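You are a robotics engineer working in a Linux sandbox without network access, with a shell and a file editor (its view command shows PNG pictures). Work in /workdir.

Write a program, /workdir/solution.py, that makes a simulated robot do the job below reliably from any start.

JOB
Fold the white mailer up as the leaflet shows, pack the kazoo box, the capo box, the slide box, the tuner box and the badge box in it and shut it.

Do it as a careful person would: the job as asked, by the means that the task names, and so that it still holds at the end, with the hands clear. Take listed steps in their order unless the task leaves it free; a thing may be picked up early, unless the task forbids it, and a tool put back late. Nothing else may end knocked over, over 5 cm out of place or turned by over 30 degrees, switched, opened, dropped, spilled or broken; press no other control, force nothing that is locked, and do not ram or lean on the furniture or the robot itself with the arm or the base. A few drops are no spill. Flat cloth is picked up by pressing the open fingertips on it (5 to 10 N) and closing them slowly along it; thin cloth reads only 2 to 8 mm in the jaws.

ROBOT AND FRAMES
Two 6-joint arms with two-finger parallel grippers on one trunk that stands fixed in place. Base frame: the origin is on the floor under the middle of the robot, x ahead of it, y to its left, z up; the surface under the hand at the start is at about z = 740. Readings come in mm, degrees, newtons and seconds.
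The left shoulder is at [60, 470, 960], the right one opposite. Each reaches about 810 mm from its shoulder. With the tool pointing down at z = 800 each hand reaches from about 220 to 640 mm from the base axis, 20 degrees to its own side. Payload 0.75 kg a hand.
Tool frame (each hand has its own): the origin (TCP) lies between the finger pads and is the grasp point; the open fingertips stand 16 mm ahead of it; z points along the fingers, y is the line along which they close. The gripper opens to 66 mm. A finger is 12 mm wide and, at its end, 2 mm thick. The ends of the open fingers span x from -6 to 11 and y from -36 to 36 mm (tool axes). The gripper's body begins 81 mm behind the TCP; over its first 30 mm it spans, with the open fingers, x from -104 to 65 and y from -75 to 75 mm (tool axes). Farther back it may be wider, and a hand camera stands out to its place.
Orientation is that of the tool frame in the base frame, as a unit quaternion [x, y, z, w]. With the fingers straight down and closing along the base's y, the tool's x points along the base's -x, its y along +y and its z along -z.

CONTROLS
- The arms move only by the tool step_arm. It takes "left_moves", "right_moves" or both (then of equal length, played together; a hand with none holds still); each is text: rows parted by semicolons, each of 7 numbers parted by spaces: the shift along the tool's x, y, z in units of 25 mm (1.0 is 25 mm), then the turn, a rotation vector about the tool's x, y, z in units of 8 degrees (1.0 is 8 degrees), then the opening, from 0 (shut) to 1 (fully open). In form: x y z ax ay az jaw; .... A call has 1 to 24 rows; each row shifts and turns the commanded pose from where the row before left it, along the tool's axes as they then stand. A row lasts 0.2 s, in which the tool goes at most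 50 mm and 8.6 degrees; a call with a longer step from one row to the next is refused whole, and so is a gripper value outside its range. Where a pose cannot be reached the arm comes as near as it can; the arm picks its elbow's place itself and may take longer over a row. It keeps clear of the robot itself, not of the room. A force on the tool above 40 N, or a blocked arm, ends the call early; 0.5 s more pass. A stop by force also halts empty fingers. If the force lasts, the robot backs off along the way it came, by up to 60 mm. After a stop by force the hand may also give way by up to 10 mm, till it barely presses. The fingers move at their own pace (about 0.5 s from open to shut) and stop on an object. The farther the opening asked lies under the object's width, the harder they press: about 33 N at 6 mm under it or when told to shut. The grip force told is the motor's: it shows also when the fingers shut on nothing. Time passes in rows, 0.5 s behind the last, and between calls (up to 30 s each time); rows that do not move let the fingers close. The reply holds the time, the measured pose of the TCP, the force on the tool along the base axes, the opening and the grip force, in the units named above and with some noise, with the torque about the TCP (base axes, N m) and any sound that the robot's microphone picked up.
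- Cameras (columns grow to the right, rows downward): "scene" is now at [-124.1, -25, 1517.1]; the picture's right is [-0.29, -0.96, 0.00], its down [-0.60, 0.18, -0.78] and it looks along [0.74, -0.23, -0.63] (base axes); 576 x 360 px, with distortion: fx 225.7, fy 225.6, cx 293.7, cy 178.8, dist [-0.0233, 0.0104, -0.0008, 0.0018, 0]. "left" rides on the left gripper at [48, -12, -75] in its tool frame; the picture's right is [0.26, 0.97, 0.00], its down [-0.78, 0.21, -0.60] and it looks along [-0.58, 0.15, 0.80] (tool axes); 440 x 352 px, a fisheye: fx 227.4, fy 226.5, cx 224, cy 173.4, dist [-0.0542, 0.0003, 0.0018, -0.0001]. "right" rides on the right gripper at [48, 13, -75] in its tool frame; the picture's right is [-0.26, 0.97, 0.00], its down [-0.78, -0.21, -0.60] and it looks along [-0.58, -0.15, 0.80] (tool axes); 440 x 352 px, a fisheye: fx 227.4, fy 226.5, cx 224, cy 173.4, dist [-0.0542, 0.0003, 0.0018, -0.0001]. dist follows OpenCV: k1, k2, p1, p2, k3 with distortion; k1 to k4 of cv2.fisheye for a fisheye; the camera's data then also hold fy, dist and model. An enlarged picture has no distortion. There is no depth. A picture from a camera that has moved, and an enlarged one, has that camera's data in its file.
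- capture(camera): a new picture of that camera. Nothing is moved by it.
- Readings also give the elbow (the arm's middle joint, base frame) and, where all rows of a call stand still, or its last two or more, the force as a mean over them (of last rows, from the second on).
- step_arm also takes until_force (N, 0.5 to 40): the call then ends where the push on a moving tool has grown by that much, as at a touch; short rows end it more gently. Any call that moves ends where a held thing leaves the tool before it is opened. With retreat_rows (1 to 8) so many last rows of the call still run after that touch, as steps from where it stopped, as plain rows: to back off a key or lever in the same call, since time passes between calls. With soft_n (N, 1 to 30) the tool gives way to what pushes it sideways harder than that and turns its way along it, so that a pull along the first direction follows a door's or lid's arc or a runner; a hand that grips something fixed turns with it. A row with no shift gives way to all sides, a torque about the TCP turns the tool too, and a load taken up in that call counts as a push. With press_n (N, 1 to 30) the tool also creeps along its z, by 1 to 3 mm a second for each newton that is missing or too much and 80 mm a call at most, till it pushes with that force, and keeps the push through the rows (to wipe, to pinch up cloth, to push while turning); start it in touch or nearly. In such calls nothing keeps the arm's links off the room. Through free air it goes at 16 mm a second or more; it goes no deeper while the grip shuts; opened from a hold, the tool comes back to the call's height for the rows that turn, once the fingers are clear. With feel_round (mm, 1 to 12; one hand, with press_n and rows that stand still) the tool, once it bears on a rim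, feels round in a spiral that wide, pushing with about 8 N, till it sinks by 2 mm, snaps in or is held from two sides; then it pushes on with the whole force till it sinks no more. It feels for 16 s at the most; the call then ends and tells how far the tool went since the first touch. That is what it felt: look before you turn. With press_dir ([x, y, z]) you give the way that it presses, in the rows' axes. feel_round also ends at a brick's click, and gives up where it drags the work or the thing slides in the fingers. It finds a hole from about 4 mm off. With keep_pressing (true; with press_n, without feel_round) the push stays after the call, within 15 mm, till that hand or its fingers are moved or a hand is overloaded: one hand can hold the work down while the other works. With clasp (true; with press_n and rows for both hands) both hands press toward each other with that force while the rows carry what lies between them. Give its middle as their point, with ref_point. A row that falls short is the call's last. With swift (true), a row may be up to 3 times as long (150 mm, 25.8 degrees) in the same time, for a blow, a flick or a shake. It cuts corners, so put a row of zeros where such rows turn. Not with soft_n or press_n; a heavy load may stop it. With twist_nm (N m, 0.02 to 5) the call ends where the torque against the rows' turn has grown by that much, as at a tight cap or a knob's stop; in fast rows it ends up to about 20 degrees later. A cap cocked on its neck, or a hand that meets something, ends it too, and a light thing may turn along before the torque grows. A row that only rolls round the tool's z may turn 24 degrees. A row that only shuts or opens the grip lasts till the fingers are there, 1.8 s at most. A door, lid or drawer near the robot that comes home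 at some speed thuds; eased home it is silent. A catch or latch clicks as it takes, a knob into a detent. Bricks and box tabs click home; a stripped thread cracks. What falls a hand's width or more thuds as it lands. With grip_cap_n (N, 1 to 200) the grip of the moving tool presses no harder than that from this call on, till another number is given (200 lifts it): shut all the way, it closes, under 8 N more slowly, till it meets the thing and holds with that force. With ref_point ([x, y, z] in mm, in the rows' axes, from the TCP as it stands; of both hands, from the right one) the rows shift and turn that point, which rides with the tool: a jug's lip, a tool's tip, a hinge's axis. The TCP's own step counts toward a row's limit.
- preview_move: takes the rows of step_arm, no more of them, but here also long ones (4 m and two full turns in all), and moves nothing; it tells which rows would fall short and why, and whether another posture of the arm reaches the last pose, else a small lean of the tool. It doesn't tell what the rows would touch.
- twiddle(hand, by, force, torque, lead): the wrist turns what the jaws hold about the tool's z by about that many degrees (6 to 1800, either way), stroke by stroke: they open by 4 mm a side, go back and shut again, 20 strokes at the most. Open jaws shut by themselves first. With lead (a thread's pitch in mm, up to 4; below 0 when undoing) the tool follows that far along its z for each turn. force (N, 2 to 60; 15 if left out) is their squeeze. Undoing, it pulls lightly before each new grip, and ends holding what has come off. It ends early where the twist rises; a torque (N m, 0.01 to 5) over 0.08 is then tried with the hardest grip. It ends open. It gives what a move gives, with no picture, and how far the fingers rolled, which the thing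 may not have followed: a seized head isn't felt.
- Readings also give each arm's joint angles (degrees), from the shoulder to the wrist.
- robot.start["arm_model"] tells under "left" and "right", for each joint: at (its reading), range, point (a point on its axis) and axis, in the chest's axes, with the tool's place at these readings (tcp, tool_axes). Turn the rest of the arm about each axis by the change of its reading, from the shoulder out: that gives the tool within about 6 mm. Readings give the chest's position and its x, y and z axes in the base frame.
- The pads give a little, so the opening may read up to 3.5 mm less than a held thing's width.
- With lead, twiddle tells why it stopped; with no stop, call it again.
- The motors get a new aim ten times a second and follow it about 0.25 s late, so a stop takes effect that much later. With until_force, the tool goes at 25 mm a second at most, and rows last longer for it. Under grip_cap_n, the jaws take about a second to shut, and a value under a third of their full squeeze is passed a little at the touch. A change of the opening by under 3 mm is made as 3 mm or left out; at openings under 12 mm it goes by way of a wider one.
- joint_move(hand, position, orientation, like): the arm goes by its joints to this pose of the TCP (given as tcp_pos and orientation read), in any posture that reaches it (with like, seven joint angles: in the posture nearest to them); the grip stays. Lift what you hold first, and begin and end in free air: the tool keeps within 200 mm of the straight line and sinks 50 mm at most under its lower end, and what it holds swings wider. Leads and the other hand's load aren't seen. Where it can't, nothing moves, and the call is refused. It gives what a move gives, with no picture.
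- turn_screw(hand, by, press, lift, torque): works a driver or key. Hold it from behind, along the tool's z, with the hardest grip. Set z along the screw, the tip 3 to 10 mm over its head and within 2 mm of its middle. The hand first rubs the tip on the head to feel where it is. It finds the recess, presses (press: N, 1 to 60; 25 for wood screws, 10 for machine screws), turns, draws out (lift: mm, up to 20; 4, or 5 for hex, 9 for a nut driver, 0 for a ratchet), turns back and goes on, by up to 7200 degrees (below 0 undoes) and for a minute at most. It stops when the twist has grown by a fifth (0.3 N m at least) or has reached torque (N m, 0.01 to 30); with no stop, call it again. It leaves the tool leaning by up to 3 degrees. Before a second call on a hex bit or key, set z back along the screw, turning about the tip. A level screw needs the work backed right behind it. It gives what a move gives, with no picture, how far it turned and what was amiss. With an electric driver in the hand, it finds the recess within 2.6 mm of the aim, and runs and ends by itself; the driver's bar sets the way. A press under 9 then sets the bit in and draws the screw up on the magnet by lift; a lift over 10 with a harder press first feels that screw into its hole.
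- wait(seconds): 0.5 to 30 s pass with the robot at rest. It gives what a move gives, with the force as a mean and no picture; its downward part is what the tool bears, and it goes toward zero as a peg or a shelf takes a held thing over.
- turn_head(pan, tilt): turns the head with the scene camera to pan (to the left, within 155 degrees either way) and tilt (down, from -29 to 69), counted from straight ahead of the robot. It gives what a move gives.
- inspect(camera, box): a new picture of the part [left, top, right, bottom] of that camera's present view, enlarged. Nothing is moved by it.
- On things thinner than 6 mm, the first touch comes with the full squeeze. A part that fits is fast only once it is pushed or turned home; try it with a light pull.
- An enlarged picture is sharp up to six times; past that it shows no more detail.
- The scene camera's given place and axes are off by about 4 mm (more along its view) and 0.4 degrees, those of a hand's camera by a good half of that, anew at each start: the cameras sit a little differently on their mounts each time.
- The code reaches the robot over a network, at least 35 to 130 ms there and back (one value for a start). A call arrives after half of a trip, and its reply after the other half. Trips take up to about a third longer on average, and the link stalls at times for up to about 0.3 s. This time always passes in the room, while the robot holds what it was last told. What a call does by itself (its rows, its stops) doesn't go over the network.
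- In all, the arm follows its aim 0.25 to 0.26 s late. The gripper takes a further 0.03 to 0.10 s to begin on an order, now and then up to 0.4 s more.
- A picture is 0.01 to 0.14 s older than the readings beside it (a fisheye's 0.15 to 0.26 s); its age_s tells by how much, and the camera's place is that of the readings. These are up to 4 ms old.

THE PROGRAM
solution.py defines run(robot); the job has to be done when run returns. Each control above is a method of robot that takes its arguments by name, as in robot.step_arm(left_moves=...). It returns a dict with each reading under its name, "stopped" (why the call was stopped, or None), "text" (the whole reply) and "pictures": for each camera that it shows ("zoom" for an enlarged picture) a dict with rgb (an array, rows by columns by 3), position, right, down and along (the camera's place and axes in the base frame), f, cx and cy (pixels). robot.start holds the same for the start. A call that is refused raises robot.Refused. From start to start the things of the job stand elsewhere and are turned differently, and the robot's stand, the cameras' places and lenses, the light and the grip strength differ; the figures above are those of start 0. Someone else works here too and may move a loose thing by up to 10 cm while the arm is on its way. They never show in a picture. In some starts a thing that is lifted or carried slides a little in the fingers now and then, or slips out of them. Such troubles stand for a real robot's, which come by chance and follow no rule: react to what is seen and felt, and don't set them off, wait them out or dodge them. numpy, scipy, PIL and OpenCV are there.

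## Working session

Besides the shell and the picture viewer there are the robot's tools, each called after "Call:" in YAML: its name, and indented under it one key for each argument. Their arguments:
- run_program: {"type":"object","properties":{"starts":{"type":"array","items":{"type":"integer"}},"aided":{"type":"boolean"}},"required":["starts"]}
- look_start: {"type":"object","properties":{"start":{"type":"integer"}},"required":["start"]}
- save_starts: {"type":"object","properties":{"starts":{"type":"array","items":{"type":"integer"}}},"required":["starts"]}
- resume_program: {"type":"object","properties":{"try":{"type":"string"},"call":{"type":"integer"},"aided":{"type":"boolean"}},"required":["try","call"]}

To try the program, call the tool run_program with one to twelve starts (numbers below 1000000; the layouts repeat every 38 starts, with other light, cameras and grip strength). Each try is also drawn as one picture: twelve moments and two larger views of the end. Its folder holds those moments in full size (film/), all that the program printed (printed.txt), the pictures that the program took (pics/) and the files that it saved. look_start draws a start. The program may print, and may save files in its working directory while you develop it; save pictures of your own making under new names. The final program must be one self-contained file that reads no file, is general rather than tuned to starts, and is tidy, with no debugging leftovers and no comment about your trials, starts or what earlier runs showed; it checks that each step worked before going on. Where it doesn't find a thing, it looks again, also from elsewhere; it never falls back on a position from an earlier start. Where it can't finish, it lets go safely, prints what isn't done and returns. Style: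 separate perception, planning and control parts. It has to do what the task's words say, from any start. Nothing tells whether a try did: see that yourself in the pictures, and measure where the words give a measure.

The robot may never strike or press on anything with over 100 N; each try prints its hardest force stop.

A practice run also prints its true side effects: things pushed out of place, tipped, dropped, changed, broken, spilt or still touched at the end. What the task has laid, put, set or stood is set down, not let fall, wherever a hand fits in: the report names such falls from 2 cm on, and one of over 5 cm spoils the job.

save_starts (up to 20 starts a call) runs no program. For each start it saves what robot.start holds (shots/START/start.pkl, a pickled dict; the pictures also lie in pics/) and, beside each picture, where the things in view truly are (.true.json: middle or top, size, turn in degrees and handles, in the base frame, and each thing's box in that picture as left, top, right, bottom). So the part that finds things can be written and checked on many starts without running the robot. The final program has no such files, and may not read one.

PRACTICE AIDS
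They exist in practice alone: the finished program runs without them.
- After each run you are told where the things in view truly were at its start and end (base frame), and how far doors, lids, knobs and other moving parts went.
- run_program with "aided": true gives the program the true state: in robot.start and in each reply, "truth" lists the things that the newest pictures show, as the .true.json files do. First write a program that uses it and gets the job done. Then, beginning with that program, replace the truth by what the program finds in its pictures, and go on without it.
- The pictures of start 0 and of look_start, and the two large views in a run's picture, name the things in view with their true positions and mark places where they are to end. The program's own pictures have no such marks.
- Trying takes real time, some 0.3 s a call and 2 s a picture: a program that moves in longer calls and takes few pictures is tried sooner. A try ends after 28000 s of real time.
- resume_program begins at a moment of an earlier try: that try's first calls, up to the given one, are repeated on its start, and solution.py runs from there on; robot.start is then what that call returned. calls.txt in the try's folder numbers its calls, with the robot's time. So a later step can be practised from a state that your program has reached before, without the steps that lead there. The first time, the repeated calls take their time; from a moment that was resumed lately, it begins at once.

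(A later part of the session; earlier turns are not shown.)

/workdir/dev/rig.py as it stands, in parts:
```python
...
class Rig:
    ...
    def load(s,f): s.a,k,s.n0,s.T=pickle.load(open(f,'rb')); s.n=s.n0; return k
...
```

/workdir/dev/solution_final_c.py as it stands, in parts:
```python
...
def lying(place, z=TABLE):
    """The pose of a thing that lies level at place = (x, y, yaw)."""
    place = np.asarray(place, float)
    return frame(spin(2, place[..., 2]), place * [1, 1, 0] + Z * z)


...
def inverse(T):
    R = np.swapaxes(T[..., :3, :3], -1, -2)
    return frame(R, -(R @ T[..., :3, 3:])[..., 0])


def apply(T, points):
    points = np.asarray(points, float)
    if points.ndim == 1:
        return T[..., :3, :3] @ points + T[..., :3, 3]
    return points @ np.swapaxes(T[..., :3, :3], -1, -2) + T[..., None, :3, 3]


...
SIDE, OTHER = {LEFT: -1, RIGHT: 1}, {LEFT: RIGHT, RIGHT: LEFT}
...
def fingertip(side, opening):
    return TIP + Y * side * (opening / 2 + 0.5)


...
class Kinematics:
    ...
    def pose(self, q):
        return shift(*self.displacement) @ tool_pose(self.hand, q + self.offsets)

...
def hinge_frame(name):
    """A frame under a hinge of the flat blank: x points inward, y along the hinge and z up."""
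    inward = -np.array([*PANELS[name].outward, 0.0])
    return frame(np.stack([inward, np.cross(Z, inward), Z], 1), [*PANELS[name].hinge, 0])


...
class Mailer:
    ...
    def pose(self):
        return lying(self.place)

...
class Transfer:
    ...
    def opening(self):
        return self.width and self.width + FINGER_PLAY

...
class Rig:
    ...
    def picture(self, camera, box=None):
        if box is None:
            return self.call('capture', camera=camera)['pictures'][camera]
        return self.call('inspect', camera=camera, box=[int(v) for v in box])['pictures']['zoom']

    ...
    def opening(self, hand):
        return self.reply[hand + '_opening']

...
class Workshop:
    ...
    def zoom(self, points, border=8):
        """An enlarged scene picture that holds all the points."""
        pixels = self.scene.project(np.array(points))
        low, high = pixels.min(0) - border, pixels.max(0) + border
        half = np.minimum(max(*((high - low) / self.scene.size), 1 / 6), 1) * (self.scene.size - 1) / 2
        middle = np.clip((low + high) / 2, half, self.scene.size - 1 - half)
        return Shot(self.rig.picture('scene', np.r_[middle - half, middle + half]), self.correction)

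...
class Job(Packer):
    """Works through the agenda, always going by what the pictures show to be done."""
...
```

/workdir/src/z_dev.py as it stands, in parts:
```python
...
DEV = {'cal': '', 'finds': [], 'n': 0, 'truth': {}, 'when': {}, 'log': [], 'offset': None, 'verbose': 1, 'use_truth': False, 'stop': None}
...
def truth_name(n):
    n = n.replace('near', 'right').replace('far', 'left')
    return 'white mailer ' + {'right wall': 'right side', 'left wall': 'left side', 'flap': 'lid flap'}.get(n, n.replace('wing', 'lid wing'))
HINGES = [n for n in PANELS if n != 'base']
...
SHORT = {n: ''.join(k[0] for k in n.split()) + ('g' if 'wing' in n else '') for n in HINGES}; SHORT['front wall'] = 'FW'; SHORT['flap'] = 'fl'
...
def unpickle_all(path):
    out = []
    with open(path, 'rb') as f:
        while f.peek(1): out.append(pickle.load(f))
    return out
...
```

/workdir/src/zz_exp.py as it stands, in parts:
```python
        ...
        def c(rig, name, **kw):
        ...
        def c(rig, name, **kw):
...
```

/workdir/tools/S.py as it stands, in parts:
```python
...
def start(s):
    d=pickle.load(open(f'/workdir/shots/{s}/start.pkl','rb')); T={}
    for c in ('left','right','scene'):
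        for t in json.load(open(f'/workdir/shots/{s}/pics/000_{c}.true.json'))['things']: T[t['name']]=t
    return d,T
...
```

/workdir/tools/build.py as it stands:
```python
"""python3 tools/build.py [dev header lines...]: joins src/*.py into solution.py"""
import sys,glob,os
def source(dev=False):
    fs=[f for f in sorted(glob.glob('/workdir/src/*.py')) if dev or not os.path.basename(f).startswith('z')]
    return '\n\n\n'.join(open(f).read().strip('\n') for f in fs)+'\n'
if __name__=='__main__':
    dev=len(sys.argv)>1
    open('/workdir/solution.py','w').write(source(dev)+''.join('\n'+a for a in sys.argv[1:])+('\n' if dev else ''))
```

```bash
cd /workdir; cp dev/solution_final_c.py solution.py; grep -n -m1 roll_front runs/132_start158/notes.txt; awk '/roll_front_wall/{c++} c>=1&&c<=3' runs/132_start158/notes.txt | cut -c1-170 | head -50; grep -B6 -m1 roll_front runs/132_start158/notes.txt | cut -c1-170; for s in 120 44; do grep -B2 -A12 -m1 roll_front runs/132_start$s/notes.txt | cut -c1-150; done; sed -n '/^class FrontRoll/,/^class TopPress/p' src/e2_strokes.py
```

```text
95:roll_front_wall @486 t=831
roll_front_wall @486 t=831
  look 490 (374,-263,186.3)  
  look 503 (379,-265,185.2) FW=82 wt=7 iw=4 nw=80 nfe=88 ffe=88 unclear ERR [ 6.1 -0.7 -0.7] {'bw': -5, 'nfe': -11, 'ffe': -13}
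  look 511 (383,-271,185.2) FW=90 wt=42 iw=10 nw=92 nfe=90 ffe=96 unclear ERR [ 1.6  0.8 -0. ] {'wt': 6, 'bw': -4}
tuck_in @513 t=882
  look 515 (383,-271,185.1) fw=80 unclear ERR [1.  0.5 0.2] {'wt': 5}
  look 553 (378,-290,183.3) FW=52 wt=33 iw=71 nw=84 nfe=83 fw=85 ffe=84 ERR [ 1.4 -0.3  0.1] {'nfe': -11}
SETBACK the front wall stands at 51 degrees only
let_go @554 t=962
  look 556 (378,-290,183.2)  ERR [ 1.5 -0.1  0.1] {'l': 4}
move_mailer [ 365.  -259.5  184. ] @557 t=970
  look 559 (378,-290,183.2)  
  look 571 (365,-259,184.1)  
roll_front_wall @572 t=990
  look 576 (365,-259,184.1)  ERR [1.3 0.6 0. ] {'nfe': -10}
  look 589 (369,-258,184.1) FW=74 wt=41 iw=77 nw=88 nfe=88 ffe=88 unclear ERR [-1.1  0.2 -0. ] {'wt': -4, 'nfe': -16}
  look 596 (370,-257,184.4) iw=82 nw=90 unclear ERR [ 0.3  0.3 -0. ] {'FW': -9}
tuck_in @598 t=1030
  look 600 (370,-257,184.4) fw=90 unclear ERR [ 0.3  0.2 -0. ] {'FW': -8}
  look 636 (370,-275,182.1) FW=52 wt=33 iw=72 nw=84 nfe=83 fw=85 ffe=84 ERR [-0.1 -0.1  0.2] {'nfe': -11}
SETBACK the front wall stands at 52 degrees only
let_go @637 t=1107
  look 639 (370,-275,182.2)  
move_mailer [ 368. -294.  184.] @640 t=1114
  look 642 (370,-275,182.1)  
  look 653 (372,-294,183.7)  
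move_mailer [ 368.  -304.5  184. ] @654 t=1133
  look 663 (370,-305,183.9)  
roll_front_wall @664 t=1147
  look 669 (370,-305,184.2)  ERR [ 0.4  0.2 -0.1] {'nfe': -10}
  look 680 (369,-261,183.5) FW=77 wt=39 iw=77 nw=89 nfe=89 ffe=88 unclear ERR [-0.6 -0.2  0.1] {'nfe': -16}
  look 687 (370,-259,184.3) iw=85 unclear ERR [ 0.9 -0.   0.1] {'FW': -7}
tuck_in @689 t=1186
  look 691 (370,-259,184.2) iw=87 fw=89 unclear ERR [0.7 0.1 0.1] {'FW': -7}
  look 728 (371,-277,182.1) FW=52 wt=33 iw=72 nw=84 nfe=83 fw=85 ffe=84 ERR [-0.2  0.1  0.1] {'wt': -5}
SETBACK the front wall stands at 52 degrees only
let_go @729 t=1268
  look 731 (371,-277,182.1)  
move_mailer [ 368.  -175.5  184. ] @732 t=1276
  look 734 (371,-277,182.1)  ERR [-0.2 -0.   0.1] {'wt': -4}
  look 746 (369,-175,184.0)  ERR [ 0.4  0.7 -0. ] {'wt': -4}
fold_ear near front ear @457 t=774
  look 459 (353,-518,155.6)  
  look 470 (347,-524,151.6) nfe=76 
move_mailer [ 371. -261.  186.] @471 t=803
  look 474 (347,-524,151.5)  
  look 485 (374,-263,185.8)  
roll_front_wall @486 t=831
  look 436 (329,-523,145.5)  
  look 446 (386,-351,188.5)  
roll_front_wall @447 t=799
  look 452 (386,-351,188.9)  ERR [ 1.1 -0.3 -0.4] {'wt': -4}
  look 463 (374,-267,187.5) FW=81 wt=6 iw=4 nw=81 nfe=88 ffe=88 unclear ERR [ 5.  -0.  -0.7] {'bw': -5, 'l': 6, 'nfe': -12, 'ffe': -11}
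  look 471 (376,-265,188.1) FW=90 wt=51 iw=10 nw=92 nfe=90 fw=81 ffe=98 unclear ERR [ 2.4  0.4 -0. ] {'bw': -5, 'ffe': -10}
tuck_in @473 t=852
  look 475 (376,-265,188.1)  unclear ERR [1.6 0.2 0.1] {'ffe': -10}
heard 500 click, click
  look 507 (378,-263,187.7) wt=79 iw=100 nw=89 fw=89 ffe=90 
fold near wing @508 t=920
  look 510 (378,-263,187.7)  ERR [1.3 0.1 0.1] {'bw': -5, 'l': 5}
  touch rise -0.7 push 21 reads 30 in 3
  level -1.0
  look 534 (380,-263,187.5) nwg=3 ERR [0.7 0.7 0.1] {'bw': -4, 'l': 5}
  look 472 (334,-490,153.0)  
  look 484 (380,-351,188.0)  
roll_front_wall @485 t=829
  look 489 (380,-351,188.4)  
  look 503 (370,-265,187.3) FW=83 wt=5 iw=4 nw=82 nfe=88 ffe=88 unclear ERR [ 5.5 -0.2 -0.7] {'wt': -4, 'bw': -6, 'nfe': -10, 'ffe': -12}
  look 511 (376,-266,187.2) FW=91 wt=46 iw=13 nw=92 nfe=102 fw=80 ffe=99 unclear ERR [ 1.8  0.8 -0.2] {'nfe': -12, 'ffe': -10}
tuck_in @513 t=880
  look 515 (376,-266,187.2) nfe=97 unclear ERR [1.  0.4 0.2] {'ffe': -10}
heard 528 click, click
  look 535 (376,-263,187.0) wt=80 iw=99 nw=89 nfe=90 fw=89 ffe=90 
move_mailer [ 365. -375.  190.] @536 t=929
  look 538 (376,-263,187.2)  
  look 549 (365,-376,190.4)  
fold near wing @550 t=949
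  look 552 (365,-376,190.1)  
class FrontRoll(Stroke):
    """The shut left fingers get under the blank's end, lift the front wall and push the inner wall over it.

    They push close to the top of the wall, so that the first of the two hinges there is creased the more. The right
    hand tips the tray up to let them under, and may then slide it toward the left arm.
    Steps are (u, z, share of the tipping, share of the slide); turn_in pairs pushes (inward, down) with steps.
    """
    hand, variants = LEFT, [1]
    ALONG, LEAN, HEADROOM, RADIUS = 85, 33, 42, 26
    LEAVE = [(10, 66, 0, 1), (-20, 72, 0, 1), (-60, 110, 0, 1)]

    def __init__(self, wall, curl, slide):
        self.slide, self.sprung_back = slide, curl > 40
        end_u, end_z = self.on_card(wall, curl, ROLL_LENGTH)
        rise = 0 if self.sprung_back else max(self.HEADROOM - end_z, 0)
        self.tipping = atand(rise, self.ALONG + SIDE_X)
        if self.sprung_back:
            radius = np.interp(curl, [90, 110], [self.RADIUS, 14])
            u, z = self.on_card(wall, curl, radius)
            self.approach = [(-120, 120, 0, 0), (u - 22, z + 20, 0, 0)]
            self.onset = [(u - 3, z + 2, 0, 0)]
            self.lift = [(*self.on_card(wall + share * (90 - wall), curl, radius), 0, share)
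                         for share in (0.25, 0.5, 0.75, 1)]
            self.turn_in = [((6, 9), [(*self.on_card(90, np.clip(curl, 65, 85), radius - 2), 0, 1)])]
        else:
            z = end_z + rise - self.HEADROOM + 6
            self.approach = [(-140, 110, 1, 0), (-140, max(z, 40), 1, 0), (end_u - 4, z, 1, 0)]
            self.onset = [(end_u + 10, z, 1, 0), (end_u + 10 + rise / 8, z + 2, 0, 0)]
            self.lift = self.arc(min(atand(z, -end_u - 10) + 8, 72), 82)
            self.turn_in = [((8, 4), [self.over(angle) for angle in (0, 20, 42)]),
                            ((4, 9), [self.over(angle) for angle in (54, 66)])]

    @staticmethod
    def on_card(wall, curl, distance):
        """The point at a distance beyond the top of the front wall."""
        return (-FRONT_HEIGHT * cosd(wall) - distance * cosd(wall + curl),
                CARD / 2 + FRONT_HEIGHT * sind(wall) + distance * sind(wall + curl))

    @staticmethod
    def arc(first, last):
        angle = span(first, last, 10)
        radius = np.interp(angle, [12, 26, 45, 60, 82], [90, 87, 83, 80, 77])
        share = np.interp(angle, [max(first, 30), last], [0, 1])
        return list(zip(-radius * cosd(angle), CARD / 2 + radius * sind(angle), 0 * share, share))

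    def over(self, angle):
        """A step on a small circle round the top of the upright wall."""
        return *self.on_card(90, angle, self.RADIUS), 0, 1

    def inward(self):
        return self.base[:3, 1]

    def fine_steps(self, steps):
        scale = [1, 1, 3.7 * self.tipping, self.slide]
        return np.vstack([np.linspace(a, b, int(norm(np.subtract(a, b) * scale) / 5) + 2)[1:]
                          for a, b in zip(steps, steps[1:])])

    def moved(self, tipped, slid):
        """What the right hand does to the tray."""
        return shift(-SIDE_X, -self.slide * slid) @ frame(spin(1, -self.tipping * tipped)) @ shift(SIDE_X)

    def at(self, u, z, _, slid):
        return (self.base @ self.moved(0, slid) @ hinge_frame('front wall')
                @ pointing(np.array([u, -self.ALONG, z]), leaning(self.LEAN, X), Y))

    def keys(self):
        return [self.at(*step) for step in self.approach + self.lift[1::2] + [steps[-1] for _, steps in self.turn_in]]


class TuckIn(Stroke):
    """Straddles the front wall and draws the inner wall down against it, while the outer finger backs the wall up.

    Steps are (u, z, lean, opening).
    """
    variants = [-1]
    ALONG = -73
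    HOVER = [(60, 125, 15, 62), (34, 104, 3, 62), (37, 78, 3, 62)]
    LAND = [(37, 78, 3, 62), (37, 54, 3, 58), (35, 44, 2, 46), (32, 34, 1, 38), (29, 25, 0, 32)]
    DRAW = [(29, 25, 0, 32), (22, 16, 0, 25), (9, 12, 0, 9)]

    def __init__(self, roll):
        self.moved, self.left_hand = roll.moved(0, 1), roll.at(*roll.over(70))

    def merits(self, arms, room, poses):
        """The forearm has to keep clear of the left hand, which still holds the wall."""
        leeway = super().merits(arms, room, poses)
        centres, radii = arm_spheres(RIGHT, arms[RIGHT].joints(poses @ self.at(*self.LAND[-1])), 0)
        left = apply(tool_pose(LEFT, arms[LEFT].joints(poses @ self.left_hand)), HAND_SPHERES[:, :3])
        forearm = slice(-len(FOREARM_SPHERES), None)
        gaps = norm(centres[:, forearm, None] - left[:, None]) - radii[forearm, None] - HAND_SPHERES[:, 3]
        return np.fmin(leeway, gaps.min((1, 2))[:, None] - 38)

    def at(self, u, z, lean, opening):
        return self.base @ self.moved @ hinge_frame('front wall') @ pointing(
            np.array([u, -self.ALONG, z]), leaning(lean, -X), self.variant * X, fingertip(self.variant, opening))

    def rebase(self, pose):
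        self.base, self.moved = pose, np.eye(4)

    def astride(self, u, z):
        return self.at(u, z, 0, -1)

    def path(self, steps):
        """The poses and openings for one row after the other."""
        steps = np.vstack([np.linspace(a, b, 5)[1:] for a, b in zip(steps, steps[1:])])
        return [self.at(*step) for step in steps], steps[:, 3]

    def wedged(self, lean):
        """The inner fingertip at the foot of the inner wall, and the outer finger against the top of the front wall."""
        return self.at(9, 11, lean, 9 * cosd(lean) + 44 * sind(lean))

    def keys(self):
        return [self.at(*step) for step in self.HOVER + self.DRAW[::2]] + [self.astride(14, 100), self.wedged(20)]


class TopPress(Stroke):
```

```bash
cd /workdir; sed -n 48,100p src/zz_exp.py; cat tools/mont.py; ls runs/132_start158/pics | grep png | awk -F_ '$1>=486 && $1<=640' | tr '\n' ' '; grep calibrated runs/132_start158/notes.txt; sed -n '513,553p' runs/132_start158/calls.txt | cut -c1-60 | tr '\n' ';'
```

```text
def watch(method, hinge, names, at=(0, -90, 30), rows=24, hands=(RIGHT,), top=62):
    """after every step_arm inside a method: a close scene zoom, true angles, fingertips in the true hinge frame"""
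    f = getattr(Job, method)
    def g(w, *a, **k):
        call = Rig.call; Rig.ROWS_PER_CALL = rows
        def c(rig, name, **kw):
            r = call(rig, name, **kw)
            if name == 'step_arm' and any(h + '_moves' in kw for h in hands) and min(rig.pose(h)[2, 3] for h in hands) < TABLE + 130:
                Rig.call = call; w.zoom([apply(w.mailer.pose, at)], 0); Rig.call = c; T = DEV['truth']; m = T['white mailer']
                F = DEV['offset'] @ lying([*m['centre'][:2], m['yaw']]) @ hinge_frame(hinge); s = ''
                for h in hands:
                    P = inverse(F) @ rig.pose(h); d = rig.opening(h); t = sorted([apply(P, fingertip(s, d)) for s in (1, -1)], key=lambda p: -p[0])
                    s += ' in %.0f,%.0f out %.0f,%.0f l%.0f d%.0f g%.0f F%.0f,%.0f' % (*t[0][[0, 2]], *t[1][[0, 2]], atand(-P[0, 2], -P[2, 2]), d, r[h + '_finger_force'], *(F[:3, :3].T @ r[h + '_contact_force'])[[0, 2]])
                if t[0][2] < top: note('   ', DEV['n'], ' '.join('%.0f' % T[truth_name(n)]['now'] for n in names), 't%.0f' % m['tilt'], s)
            return r
        Rig.call = c
        try: return f(w, *a, **k)
        finally: Rig.call = call; Rig.ROWS_PER_CALL = 24
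    setattr(Job, method, g)
FRONT = ['front wall', 'wall top', 'inner wall']
def watch_turn():
    f = Rig.play
    def g(rig, paths, *a, **k):
        f(rig, paths, *a, **k); w = DEV.get('job')
        if w and LEFT in paths and apply(rig.pose(LEFT), TIP)[2] < TABLE + 90:
            w.zoom([apply(w.mailer.pose, (0, -90, 30))], 0); T = DEV['truth']; m = T['white mailer']; F = DEV['offset'] @ lying([*m['centre'][:2], m['yaw']]) @ hinge_frame('front wall')
            note('    L', DEV['n'], ' '.join('%.0f' % T[truth_name(n)]['now'] for n in FRONT + ['near wall', 'far wall']), 't%.0f' % m['tilt'], apply(inverse(F) @ rig.pose(LEFT), TIP)[[0, 2]].round(), (F[:3, :3].T @ rig.reply['left_contact_force'])[[0, 2]].round())
    Rig.play = g; r = Job.roll_front_wall
    def h(w):
        DEV['job'] = w
        try: r(w)
        finally: DEV['job'] = None
    Job.roll_front_wall = h
def watch_box():
    f = Job.carry_box
    def g(w, box, t):
        call = Rig.call
        def c(rig, name, **kw):
            r = call(rig, name, **kw)
            if name == 'step_arm':
                Rig.call = call; w.zoom([rig.pose(t.hand)[:3, 3]], 0); Rig.call = c; b = DEV['truth'][box.item.name]
                note('   ', DEV['n'], np.round(rig.pose(t.hand)[:3, 3]), 'd %.1f g %.0f' % (rig.opening(t.hand), r[t.hand + '_finger_force']), b['centre'], b['yaw'], b['tilt'], b['foot_top_z'], DEV['when'][box.item.name] == DEV['n'], r['stopped'])
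            return r
        Rig.call = c
        try: return f(w, box, t)
        finally: Rig.call = call
    Job.carry_box = g
LIDS = ['back wall', 'lid', 'flap', 'near wing', 'far wing', 'front wall', 'wall top', 'inner wall']
def tell(w, label):
    w.zoom(apply(w.mailer.pose, grid((-110, 110), (-95, 95), (0, 60))), 0); T = DEV['truth']; I = inverse(w.mailer.pose); r = w.rig.reply
    note('   ', DEV['n'], label, ' '.join('%s=%.1f%s' % (SHORT[n], T[truth_name(n)]['now'], '' if DEV['when'].get(truth_name(n)) == DEV['n'] else '?') for n in LIDS), 't%.0f' % T['white mailer']['tilt'],
         *['%s %s F%s' % (h[0], np.round(apply(I @ w.rig.pose(h), TIP)), np.round(I[:3, :3] @ r[h + '_contact_force'])) for h in SIDE if w.rig.pose(h)[2, 3] < TABLE + 150])
def press_test(*depths, y=-58):
import cv2,sys,numpy as np,os
def mont(fs,out,cols=4,w=None,flip=False,label=True):
    ims=[cv2.imread(f) if isinstance(f,str) else f for f in fs]
    if w: ims=[cv2.resize(i,(w,int(i.shape[0]*w/i.shape[1])),interpolation=cv2.INTER_AREA if w<i.shape[1] else cv2.INTER_CUBIC) for i in ims]
    if flip: ims=[i[::-1,::-1].copy() for i in ims]
    H=max(i.shape[0] for i in ims);W=max(i.shape[1] for i in ims)
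    ims=[cv2.copyMakeBorder(i,0,H-i.shape[0],0,W-i.shape[1],0) for i in ims]
    if label:
        for i,f in zip(ims,fs):
            if isinstance(f,str): cv2.putText(i,os.path.basename(f)[:-4],(4,14),0,0.5,(0,255,255),1)
    while len(ims)%cols: ims.append(ims[0]*0)
    cv2.imwrite(out,np.vstack([np.hstack(ims[i:i+cols]) for i in range(0,len(ims),cols)]))
if __name__=='__main__':
    mont(sys.argv[4:],sys.argv[1],int(sys.argv[2]),int(sys.argv[3]) or None)
490_zoom.png 491_zoom.png 493_zoom.png 494_zoom.png 506_zoom.png 507_zoom.png 509_zoom.png 510_zoom.png 520_zoom.png 521_zoom.png 525_zoom.png 526_zoom.png 536_zoom.png 537_zoom.png 541_zoom.png 542_zoom.png 555_zoom.png 556_zoom.png 563_zoom.png 564_zoom.png 565_zoom.png 567_zoom.png 568_zoom.png 607_zoom.png 608_zoom.png 610_zoom.png 611_zoom.png 613_zoom.png 614_zoom.png 625_zoom.png 626_zoom.png 631_zoom.png 632_zoom.png calibrated right True [-0.7 -0.   0.1  2.6 -0.8 -2.1] @59 13 views 0.22 px [222.6 219.8 212. ]
calibrated left True [-0.3  0.5  0.3  0.2  3.3 -2.3] @107 6 views 0.21 px [254.4 254.5 254.5]
513 886.9 s inspect;514 890.2 s step_arm;515 890.4 s inspect;516 890.5 s inspect;517 896.0 s step_arm;518 896.8 s step_arm;519 897.6 s step_arm;520 901.9 s step_arm;521 905.7 s step_arm;522 907.9 s step_arm;523 909.3 s step_arm;524 910.6 s step_arm;525 912.2 s step_arm;526 913.0 s step_arm;527 913.8 s step_arm;528 916.0 s step_arm;529 919.4 s step_arm;530 920.9 s step_arm;531 922.4 s step_arm;532 923.2 s step_arm;533 924.0 s step_arm;534 926.4 s step_arm;535 929.9 s step_arm;536 931.8 s step_arm;537 932.9 s step_arm;538 933.7 s step_arm;539 935.9 s step_arm;540 939.3 s step_arm;541 941.4 s step_arm;542 942.4 s step_arm;543 943.2 s step_arm;544 944.0 s step_arm;545 946.5 s step_arm;546 950.0 s step_arm;547 951.4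 s step_arm;548 952.4 s step_arm;549 953.4 s step_arm;550 955.6 s step_arm;551 961.1 s step_arm;552 962.5 s step_arm;553 962.6 s inspect;
```

```bash
cd /workdir; python3 tools/build.py "resumed('132_start158',486)" "only(1)" "watch_turn()" "watch('tuck_in','front wall',FRONT+['near wall','far wall','near front ear','far front ear'],rows=6,top=80)"
```

```text
(no output)
```

Call:
resume_program:
  try: "132_start158"
  call: 486
  aided: true

```text
start 158: the program ran to its end; ended at 960 s after 99 calls; force stops 3, the hardest at 47 N; side effects: none; picture: runs/133_start158/film.png
truly, at the start (base frame, mm): white mailer middle [302.0, -416.0, 741.0], turned 156.0 degrees; kazoo box middle [217.0, 66.0, 760.0], turned 102.0 degrees; white mailer inside top [301.0, -418.0, 743.0], turned 156.0 degrees; capo box middle [289.0, 77.0, 759.0], turned 95.0 degrees; slide box middle [361.0, 88.0, 761.0], turned 104.0 degrees; tuner box middle [444.0, 56.0, 760.0], turned 96.0 degrees; badge box middle [430.0, 143.0, 758.0], turned 103.0 degrees; mailer leaflet middle [619.0, -315.0, 873.0], turned -74.0 degrees; white mailer left front ear middle [471.0, -363.0, 741.0], turned to -0.0 degrees (shut 90.0, open 0.0); order board middle [333.0, 84.0, 744.0], turned 99.0 degrees; white mailer wall top middle [362.0, -281.0, 741.0], turned to -0.0 degrees (shut 90.0, open 0.0); white mailer front wall middle [350.0, -308.0, 741.0], turned to -0.0 degrees (shut 90.0, open 0.0); white mailer inner wall middle [374.0, -254.0, 741.0], turned to 0.0 degrees (shut 90.0, open 0.0); white mailer left side middle [423.0, -471.0, 741.0], turned to 0.0 degrees (shut 90.0, open 0.0); white mailer right front ear middle [228.0, -255.0, 741.0], turned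 to -0.0 degrees (shut 90.0, open 0.0); white mailer left back ear middle [375.0, -578.0, 741.0], turned to 0.0 degrees (shut 90.0, open 0.0)
truly, at the end (base frame, mm): white mailer middle [388.0, -268.0, 741.0], turned -175.0 degrees; kazoo box middle [217.0, 66.0, 760.0], turned 102.0 degrees; white mailer inside top [388.0, -269.0, 743.0], turned -175.0 degrees; capo box middle [289.0, 77.0, 759.0], turned 95.0 degrees; slide box middle [361.0, 88.0, 761.0], turned 104.0 degrees; tuner box middle [444.0, 56.0, 760.0], turned 96.0 degrees; badge box middle [430.0, 143.0, 758.0], turned 103.0 degrees; white mailer right lid wing middle [286.0, -512.0, 742.0], turned to 0.3 degrees (shut 90.0, open 0.0); white mailer lid middle [408.0, -498.0, 741.0], turned to -0.0 degrees (shut 90.0, open 0.0); white mailer right back ear middle [318.0, -370.0, 769.0], turned to 75.0 degrees (shut 90.0, open 0.0); white mailer lid flap middle [417.0, -606.0, 742.0], turned to 0.0 degrees (shut 90.0, open 0.0); white mailer back wall middle [398.0, -385.0, 741.0], turned to 0.0 degrees (shut 90.0, open 0.0); white mailer left back ear middle [475.0, -357.0, 769.0], turned to 72.8 degrees (shut 90.0, open 0.0); white mailer right side middle [281.0, -277.0, 768.0], turned to 88.8 degrees (shut 90.0, open 0.0); white mailer left lid wing middle [530.0, -491.0, 742.0], turned to 1.3 degrees (shut 90.0, open 0.0)
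truly, parts that move: white mailer left front ear turns from 90 (shut) to 0 (open) degrees: -0 at the start, -27.2 to 128.6 on the way, 89.6 at the end; white mailer wall top turns from 90 (shut) to 0 (open) degrees: -0 at the start, -0.1 to 97.3 on the way, 79.7 at the end; white mailer front wall turns from 90 (shut) to 0 (open) degrees: -0 at the start, -1 to 90.7 on the way, 89.6 at the end; white mailer inner wall turns from 90 (shut) to 0 (open) degrees: 0 at the start, -0.1 to 109.8 on the way, 99.4 at the end; white mailer left side turns from 90 (shut) to 0 (open) degrees: 0 at the start, 0 to 147.8 on the way, 88.8 at the end; white mailer right front ear turns from 90 (shut) to 0 (open) degrees: -0 at the start, -18.3 to 130.3 on the way, 89.6 at the end; white mailer left back ear turns from 90 (shut) to 0 (open) degrees: 0 at the start, -27.3 to 132.6 on the way, 72.8 at the end; white mailer right side turns from 90 (shut) to 0 (open) degrees: 0 at the start, 0 to 142.9 on the way, 88.8 at the end
Stopping: too many attempts. Not done: front wall, latch, far wing, near wing, flap, back wall, packing the kazoo box and the capo box and the slide box and the tuner box and the badge box, lid.
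```

```bash
cd /workdir; cp dev/solution_final_c.py solution.py; cut -c1-150 runs/133_start158/notes.txt; python3 tools/mont.py view/a.png 3 440 runs/132_start158/pics/{520,525,536,541,563,607}_zoom.png
```

```text
resumed 132_start158 486
roll_front_wall @486 t=831
  look 490 (374,-263,186.3) nw=83 nfe=76 nbe=75 fw=86 ffe=75 fbe=73 
    L 497 -1 0 -0 81 86 t12 [-113.    7.] [-8.  4.]
    L 499 -1 0 -0 81 86 t12 [-112.    6.] [0. 4.]
    L 501 -1 0 -0 81 86 t12 [-112.    7.] [ 9. -6.]
    L 503 12 8 7 81 86 t0 [-103.    4.] [-17.   6.]
    L 506 81 5 4 81 86 t0 [-16.  75.] [-20.   1.]
  look 507 (378,-268,184.7) FW=81 wt=5 iw=4 nw=81 nfe=88 ffe=87 unclear ERR [ 5.9  0.3 -0.8] {'l': 4, 'nfe': -11, 'ffe': -13}
    L 511 91 38 12 92 86 t0 [16. 73.] [-26.   4.]
    L 513 91 44 15 92 86 t0 [18. 70.] [-29.  15.]
    L 515 91 47 14 92 86 t0 [19. 69.] [-20.  12.]
  look 518 (382,-266,185.6) FW=91 wt=51 iw=11 nw=91 nfe=92 fw=81 ffe=98 unclear ERR [ 1.6  0.8 -0. ] {'ffe': -10}
tuck_in @520 t=888
  look 524 (382,-266,185.7) nfe=90 unclear ERR [1.2 0.4 0. ] {'ffe': -10}
    529 90 53 11 91 81 90 98 t0  in 36,78 out -27,82 l3 d62 g0 F-2,3
    531 90 53 11 91 82 90 98 t0  in 38,76 out -25,79 l3 d62 g0 F-7,-1
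    533 90 53 11 91 82 90 98 t0  in 38,76 out -25,79 l3 d62 g0 F-5,-3
    535 86 94 14 90 90 89 89 t0  in 37,47 out -16,49 l3 d52 g0 F-2,7
    537 88 97 31 90 90 90 90 t0  in 35,33 out -5,33 l1 d38 g0 F4,8
    539 88 97 49 90 90 90 90 t0  in 30,22 out -3,22 l-0 d32 g0 F2,0
    542 88 96 48 90 90 90 90 t0  in 30,23 out -3,22 l-1 d32 g2 F-1,0
    547 89 95 66 90 90 90 90 t0  in 20,18 out -2,18 l0 d21 g31 F10,14
    549 89 94 68 90 90 90 90 t0  in 20,18 out -2,18 l-0 d21 g30 F11,16
    551 89 93 69 90 90 90 90 t0  in 19,19 out -2,19 l-0 d21 g29 F9,15
    553 89 93 60 90 90 90 90 t0  in 27,15 out -3,15 l0 d30 g1 F-7,-4
    555 89 94 61 90 90 90 90 t0  in 28,13 out -3,13 l0 d30 g1 F6,6
    557 89 94 61 90 90 90 90 t0  in 28,12 out -3,12 l0 d30 g2 F-3,6
    559 89 95 61 90 90 90 90 t0  in 28,12 out -3,12 l-0 d30 g2 F-1,5
    561 90 70 110 88 88 90 90 t0  in 8,11 out -2,11 l-0 d8 g29 F-4,6
    563 90 77 103 89 89 90 90 t0  in 8,10 out -2,11 l4 d9 g9 F-6,-4
heard 564 click, click
    565 90 80 100 89 89 90 90 t2  in 8,14 out -7,18 l16 d15 g10 F-4,-0
    567 90 80 100 89 89 90 90 t3  in 8,16 out -9,22 l20 d18 g8 F-2,-2
    569 90 80 99 89 89 90 90 t0  in 28,12 out -3,12 l-0 d30 g0 F6,2
    571 90 80 99 89 89 90 90 t0  in 54,13 out -12,13 l-0 d66 g0 F-6,-4
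    573 90 80 99 89 89 90 90 t0  in 55,14 out -12,13 l-0 d66 g0 F-5,-4
    575 90 80 99 89 89 90 90 t0  in 55,77 out -11,77 l-0 d66 g0 F1,-6
  look 583 (383,-265,185.0) wt=80 iw=99 nw=89 fw=89 ffe=90 
let_go @584 t=955
end 585 cpu 22
```

View /workdir/view/a.png

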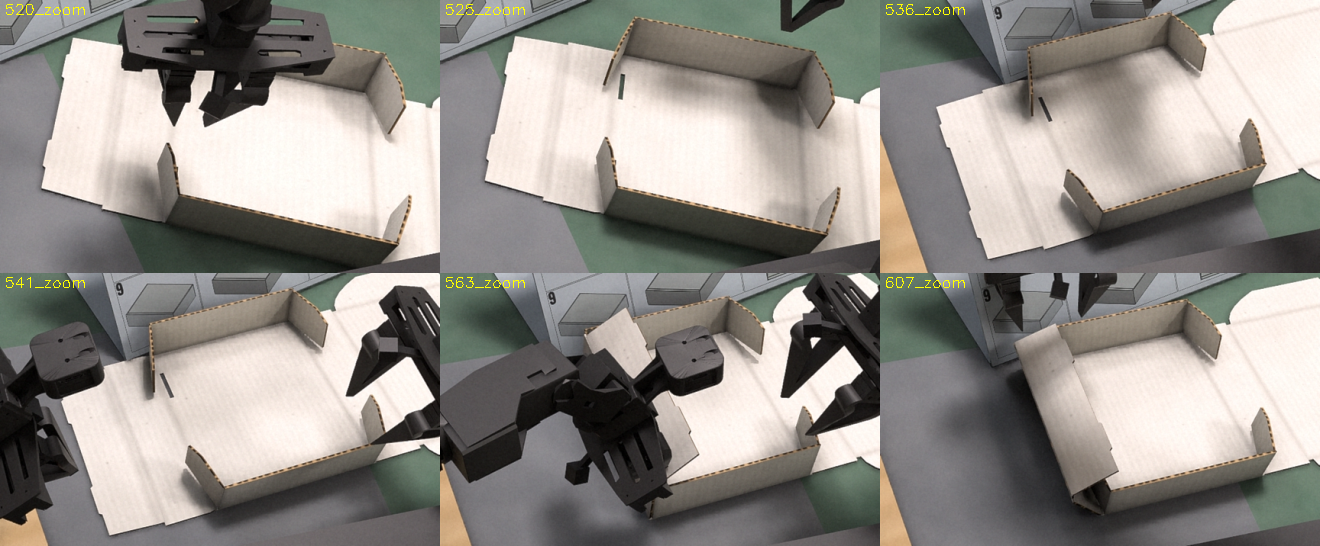

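```bash
cd /workdir; python3 tools/build.py "resumed('132_start158',486)" "only(1)" "watch('tuck_in','front wall',FRONT+['near wall','far wall','near front ear','far front ear'],rows=24,top=80)"
```

```text
(no output)
```

Call:
resume_program:
  try: "132_start158"
  call: 486
  aided: true

```text
start 158: the program ran to its end; ended at 959 s after 82 calls; force stops 0; side effects: none; picture: runs/134_start158/film.png
truly, at the start (base frame, mm): white mailer middle [302.0, -416.0, 741.0], turned 156.0 degrees; kazoo box middle [217.0, 66.0, 760.0], turned 102.0 degrees; white mailer inside top [301.0, -418.0, 743.0], turned 156.0 degrees; capo box middle [289.0, 77.0, 759.0], turned 95.0 degrees; slide box middle [361.0, 88.0, 761.0], turned 104.0 degrees; tuner box middle [444.0, 56.0, 760.0], turned 96.0 degrees; badge box middle [430.0, 143.0, 758.0], turned 103.0 degrees; mailer leaflet middle [619.0, -315.0, 873.0], turned -74.0 degrees; white mailer left front ear middle [471.0, -363.0, 741.0], turned to -0.0 degrees (shut 90.0, open 0.0); order board middle [333.0, 84.0, 744.0], turned 99.0 degrees; white mailer wall top middle [362.0, -281.0, 741.0], turned to -0.0 degrees (shut 90.0, open 0.0); white mailer front wall middle [350.0, -308.0, 741.0], turned to -0.0 degrees (shut 90.0, open 0.0); white mailer inner wall middle [374.0, -254.0, 741.0], turned to 0.0 degrees (shut 90.0, open 0.0); white mailer left side middle [423.0, -471.0, 741.0], turned to 0.0 degrees (shut 90.0, open 0.0); white mailer right front ear middle [228.0, -255.0, 741.0], turned to -0.0 degrees (shut 90.0, open 0.0); white mailer left back ear middle [375.0, -578.0, 741.0], turned to 0.0 degrees (shut 90.0, open 0.0)
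truly, at the end (base frame, mm): white mailer middle [389.0, -268.0, 742.0], turned -175.0 degrees; kazoo box middle [217.0, 66.0, 760.0], turned 102.0 degrees; white mailer inside top [389.0, -269.0, 743.0], turned -175.0 degrees; capo box middle [289.0, 77.0, 759.0], turned 95.0 degrees; slide box middle [361.0, 88.0, 761.0], turned 104.0 degrees; tuner box middle [444.0, 56.0, 760.0], turned 96.0 degrees; badge box middle [430.0, 143.0, 758.0], turned 103.0 degrees; white mailer right lid wing middle [288.0, -512.0, 742.0], turned to 0.3 degrees (shut 90.0, open 0.0); white mailer right back ear middle [319.0, -370.0, 769.0], turned to 74.9 degrees (shut 90.0, open 0.0); white mailer lid middle [410.0, -498.0, 741.0], turned to 0.0 degrees (shut 90.0, open 0.0); white mailer lid flap middle [419.0, -606.0, 742.0], turned to 0.0 degrees (shut 90.0, open 0.0); white mailer back wall middle [400.0, -385.0, 742.0], turned to -0.0 degrees (shut 90.0, open 0.0); white mailer left back ear middle [477.0, -357.0, 769.0], turned to 72.7 degrees (shut 90.0, open 0.0); white mailer right side middle [283.0, -277.0, 768.0], turned to 88.8 degrees (shut 90.0, open 0.0); white mailer left lid wing middle [532.0, -491.0, 742.0], turned to 1.3 degrees (shut 90.0, open 0.0)
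truly, parts that move: white mailer left front ear turns from 90 (shut) to 0 (open) degrees: -0 at the start, -0 to 98.3 on the way, 89.6 at the end; white mailer wall top turns from 90 (shut) to 0 (open) degrees: -0 at the start, -0 to 97 on the way, 79.5 at the end; white mailer front wall turns from 90 (shut) to 0 (open) degrees: -0 at the start, -1.2 to 90.7 on the way, 89.6 at the end; white mailer inner wall turns from 90 (shut) to 0 (open) degrees: 0 at the start, 0 to 109.9 on the way, 99.6 at the end; white mailer left side turns from 90 (shut) to 0 (open) degrees: 0 at the start, 0 to 90.1 on the way, 88.8 at the end; white mailer right front ear turns from 90 (shut) to 0 (open) degrees: -0 at the start, -0 to 91 on the way, 89.6 at the end; white mailer left back ear turns from 90 (shut) to 0 (open) degrees: 0 at the start, 0 to 72.9 on the way, 72.7 at the end; white mailer back wall turns from 90 (shut) to 0 (open) degrees: -0.2 at the start, -0.6 to 3.3 on the way, -0 at the end
Stopping: too many attempts. Not done: front wall, latch, far wing, near wing, flap, back wall, packing the kazoo box and the capo box and the slide box and the tuner box and the badge box, lid.
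```

```bash
cd /workdir; cp dev/solution_final_c.py solution.py; cut -c1-150 runs/134_start158/notes.txt
```

```text
resumed 132_start158 486
roll_front_wall @486 t=831
  look 490 (374,-263,186.3) nw=83 nfe=76 nbe=75 fw=86 ffe=75 fbe=73 
  look 502 (378,-267,184.5) FW=81 wt=6 iw=4 nw=81 nfe=88 ffe=87 unclear ERR [ 5.7 -1.2 -0.5] {'bw': -6, 'ffe': -13}
  look 510 (382,-265,185.4) FW=90 wt=50 iw=12 nw=92 nfe=90 ffe=98 unclear ERR [ 3.2 -0.8 -0.1] {'wt': 5, 'bw': -5, 'ffe': -11}
tuck_in @512 t=886
  look 514 (382,-266,185.3) fw=81 unclear ERR [2.9 0.1 0.1] {'ffe': -11}
    517 90 52 11 91 81 90 98 t0  in 36,78 out -27,81 l3 d62 g0 F-2,4
    519 90 53 12 88 81 90 98 t0  in 37,76 out -26,79 l3 d62 g0 F-7,-2
    521 90 53 11 88 81 90 98 t0  in 37,76 out -26,80 l3 d62 g0 F-3,-4
    523 88 97 42 90 90 90 90 t0  in 30,28 out -4,28 l0 d33 g1 F2,1
    526 89 97 46 90 90 90 90 t0  in 30,26 out -3,26 l-0 d32 g2 F-4,8
    529 89 94 67 90 90 90 90 t0  in 20,17 out -2,17 l-0 d21 g28 F11,18
    531 89 93 69 90 90 90 90 t0  in 20,17 out -2,17 l-0 d21 g28 F9,16
    533 89 94 60 90 90 90 90 t0  in 29,14 out -3,14 l-0 d30 g1 F-4,-4
    535 89 94 61 90 90 90 90 t0  in 28,12 out -3,12 l-0 d30 g1 F7,6
    537 89 95 61 90 90 90 90 t0  in 28,11 out -3,11 l0 d30 g1 F0,7
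    539 89 95 61 90 90 90 90 t0  in 28,10 out -3,10 l-0 d30 g2 F1,6
    541 89 82 85 89 89 90 90 t0  in 19,10 out -2,10 l0 d20 g26 F-7,10
    543 90 77 90 89 89 91 91 t1  in 18,11 out -10,21 l20 d29 g10 F-4,-0
    545 88 81 75 88 88 90 90 t0  in 27,12 out -4,12 l0 d29 g2 F5,3
    547 88 82 76 88 88 90 90 t0  in 27,10 out -3,10 l-0 d29 g1 F3,5
    549 88 82 76 88 88 90 90 t0  in 28,10 out -2,10 l-0 d29 g0 F-5,-2
    551 88 82 76 88 88 90 90 t0  in 27,10 out -3,10 l-0 d29 g1 F-5,-5
    553 90 70 110 88 88 90 90 t0  in 7,11 out -2,11 l0 d8 g34 F-2,0
heard 554 click, click
    555 90 80 101 89 89 90 90 t3  in 8,14 out -9,21 l20 d18 g7 F-3,-2
    557 90 80 100 89 89 90 90 t0  in 28,12 out -3,12 l-0 d30 g0 F6,1
    559 90 80 100 89 89 90 90 t0  in 55,12 out -12,12 l-0 d66 g0 F-6,-3
    561 90 80 100 89 89 90 90 t0  in 55,12 out -12,12 l-0 d66 g0 F-6,-4
  look 566 (384,-265,185.2) wt=80 iw=100 nw=89 fw=89 ffe=90 
let_go @567 t=954
end 568 cpu 24
```

```bash
cd /workdir; cat >> src/zz_exp.py <<'E'
def peek(folder, call):
    """resumed in mid-step: take the state of an earlier checkpoint, and only look"""
    def go(robot):
        w = Job(robot)
        n, state, arms, clicks, dev = [c for c in unpickle_all(f'/workdir/runs/{folder}/ck.pkl') if c[0] == call][-1]
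        w.__dict__.update(state); w.rig.arms = arms; DEV.update(dev); w.survey, w.scene = pickle.load(open(f'/workdir/runs/{folder}/fixed.pkl', 'rb'))
        for x in (-70, 70): w.zoom([apply(w.mailer.pose, (x, -90, 30))], 0)
        w.rig.picture('right'); w.rig.picture('left'); T = DEV['truth']; m = T['white mailer']
        print(m['centre'], m['yaw'], m['tilt'], {SHORT[n]: T[truth_name(n)]['now'] for n in HINGES if truth_name(n) in T})
        F = DEV['offset'] @ lying([*m['centre'][:2], m['yaw']]) @ hinge_frame('front wall')
        for h in SIDE: print(h, [apply(inverse(F) @ w.rig.pose(h), fingertip(s, w.rig.opening(h))).round() for s in (1, -1)], w.rig.opening(h), robot.start[h + '_finger_force'], (F[:3, :3].T @ robot.start[h + '_contact_force']).round())
    global _run; _run = go
E
python3 tools/build.py "peek('132_start158',486)"
```

```text
(no output)
```

Call:
resume_program:
  try: "132_start158"
  call: 520
  aided: true

```text
start 158: the program ran to its end; ended at 904 s after 4 calls; force stops 0; side effects: fanbox inner is still touched; picture: runs/135_start158/film.png
truly, at the start (base frame, mm): white mailer middle [302.0, -416.0, 741.0], turned 156.0 degrees; kazoo box middle [217.0, 66.0, 760.0], turned 102.0 degrees; white mailer inside top [301.0, -418.0, 743.0], turned 156.0 degrees; capo box middle [289.0, 77.0, 759.0], turned 95.0 degrees; slide box middle [361.0, 88.0, 761.0], turned 104.0 degrees; tuner box middle [444.0, 56.0, 760.0], turned 96.0 degrees; badge box middle [430.0, 143.0, 758.0], turned 103.0 degrees; mailer leaflet middle [619.0, -315.0, 873.0], turned -74.0 degrees; white mailer left front ear middle [471.0, -363.0, 741.0], turned to -0.0 degrees (shut 90.0, open 0.0); order board middle [333.0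, 84.0, 744.0], turned 99.0 degrees; white mailer wall top middle [362.0, -281.0, 741.0], turned to -0.0 degrees (shut 90.0, open 0.0); white mailer front wall middle [350.0, -308.0, 741.0], turned to -0.0 degrees (shut 90.0, open 0.0); white mailer inner wall middle [374.0, -254.0, 741.0], turned to 0.0 degrees (shut 90.0, open 0.0); white mailer left side middle [423.0, -471.0, 741.0], turned to 0.0 degrees (shut 90.0, open 0.0); white mailer right front ear middle [228.0, -255.0, 741.0], turned to -0.0 degrees (shut 90.0, open 0.0); white mailer left back ear middle [375.0, -578.0, 741.0], turned to 0.0 degrees (shut 90.0, open 0.0)
truly, at the end (base frame, mm): white mailer middle [383.0, -275.0, 741.0], turned -175.0 degrees; kazoo box middle [217.0, 66.0, 760.0], turned 102.0 degrees; white mailer inside top [383.0, -276.0, 743.0], turned -175.0 degrees; capo box middle [289.0, 77.0, 759.0], turned 95.0 degrees; tuner box middle [444.0, 56.0, 760.0], turned 96.0 degrees; badge box middle [430.0, 143.0, 758.0], turned 103.0 degrees; white mailer right front ear middle [296.0, -194.0, 770.0], turned to 89.5 degrees (shut 90.0, open 0.0); white mailer inner wall middle [376.0, -201.0, 777.0], turned to 107.7 degrees (shut 90.0, open 0.0); white mailer front wall middle [374.0, -183.0, 768.0], turned to 89.0 degrees (shut 90.0, open 0.0); white mailer left side middle [491.0, -265.0, 768.0], turned to 86.0 degrees (shut 90.0, open 0.0); white mailer wall top middle [375.0, -185.0, 797.0], turned to 42.2 degrees (shut 90.0, open 0.0); white mailer right side middle [276.0, -285.0, 768.0], turned to 86.9 degrees (shut 90.0, open 0.0); white mailer left back ear middle [472.0, -364.0, 770.0], turned to 72.9 degrees (shut 90.0, open 0.0); white mailer right back ear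 middle [313.0, -378.0, 770.0], turned to 75.2 degrees (shut 90.0, open 0.0); mailer leaflet middle [629.0, -320.0, 873.0], turned -75.0 degrees; white mailer back wall middle [394.0, -393.0, 741.0], turned to 0.0 degrees (shut 90.0, open 0.0)
truly, parts that move: white mailer left front ear turns from 90 (shut) to 0 (open) degrees: -0 at the start, -0 to 97.6 on the way, 89.5 at the end; white mailer wall top turns from 90 (shut) to 0 (open) degrees: -0 at the start, -0 to 45.4 on the way, 42.2 at the end; white mailer front wall turns from 90 (shut) to 0 (open) degrees: -0 at the start, -1.9 to 90.7 on the way, 89 at the end; white mailer inner wall turns from 90 (shut) to 0 (open) degrees: 0 at the start, 0 to 107.7 on the way, 107.7 at the end; white mailer left side turns from 90 (shut) to 0 (open) degrees: 0 at the start, 0 to 86 on the way, 86 at the end; white mailer right front ear turns from 90 (shut) to 0 (open) degrees: -0 at the start, -0 to 90.5 on the way, 89.5 at the end; white mailer left back ear turns from 90 (shut) to 0 (open) degrees: 0 at the start, 0 to 72.9 on the way, 72.9 at the end; white mailer back wall turns from 90 (shut) to 0 (open) degrees: -0.2 at the start, -0.2 to 3.5 on the way, 0 at the end
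[383.0, -275.0, 741.0] -175.0 0 {'FW': 89.0, 'wt': 42.1, 'iw': 107.7, 'bw': -0.2, 'l': 0.0, 'fl': 0.0, 'nw': 86.9, 'nwg': 0.4, 'nfe': 89.5, 'nbe': 75.2, 'fw': 86.0, 'fwg': 0.3, 'ffe': 89.5, 'fbe': 72.9}
left [array([ 15., -90.,  68.]), array([ 15., -91.,  68.])] 0.0 25.8 [-7. -2.  6.]
right [array([-3., 76., 21.]), array([29., 77., 21.])] 31.3 4.8 [ 5. -5.  6.]
```

```bash
cd /workdir; cp dev/solution_final_c.py solution.py; ls runs/135_start158/pics | grep png; python3 tools/mont.py view/a.png 2 600 $(ls runs/135_start158/pics/*.png | tail -4)
```

```text
576_zoom.png
577_zoom.png
578_right.png
579_left.png
```

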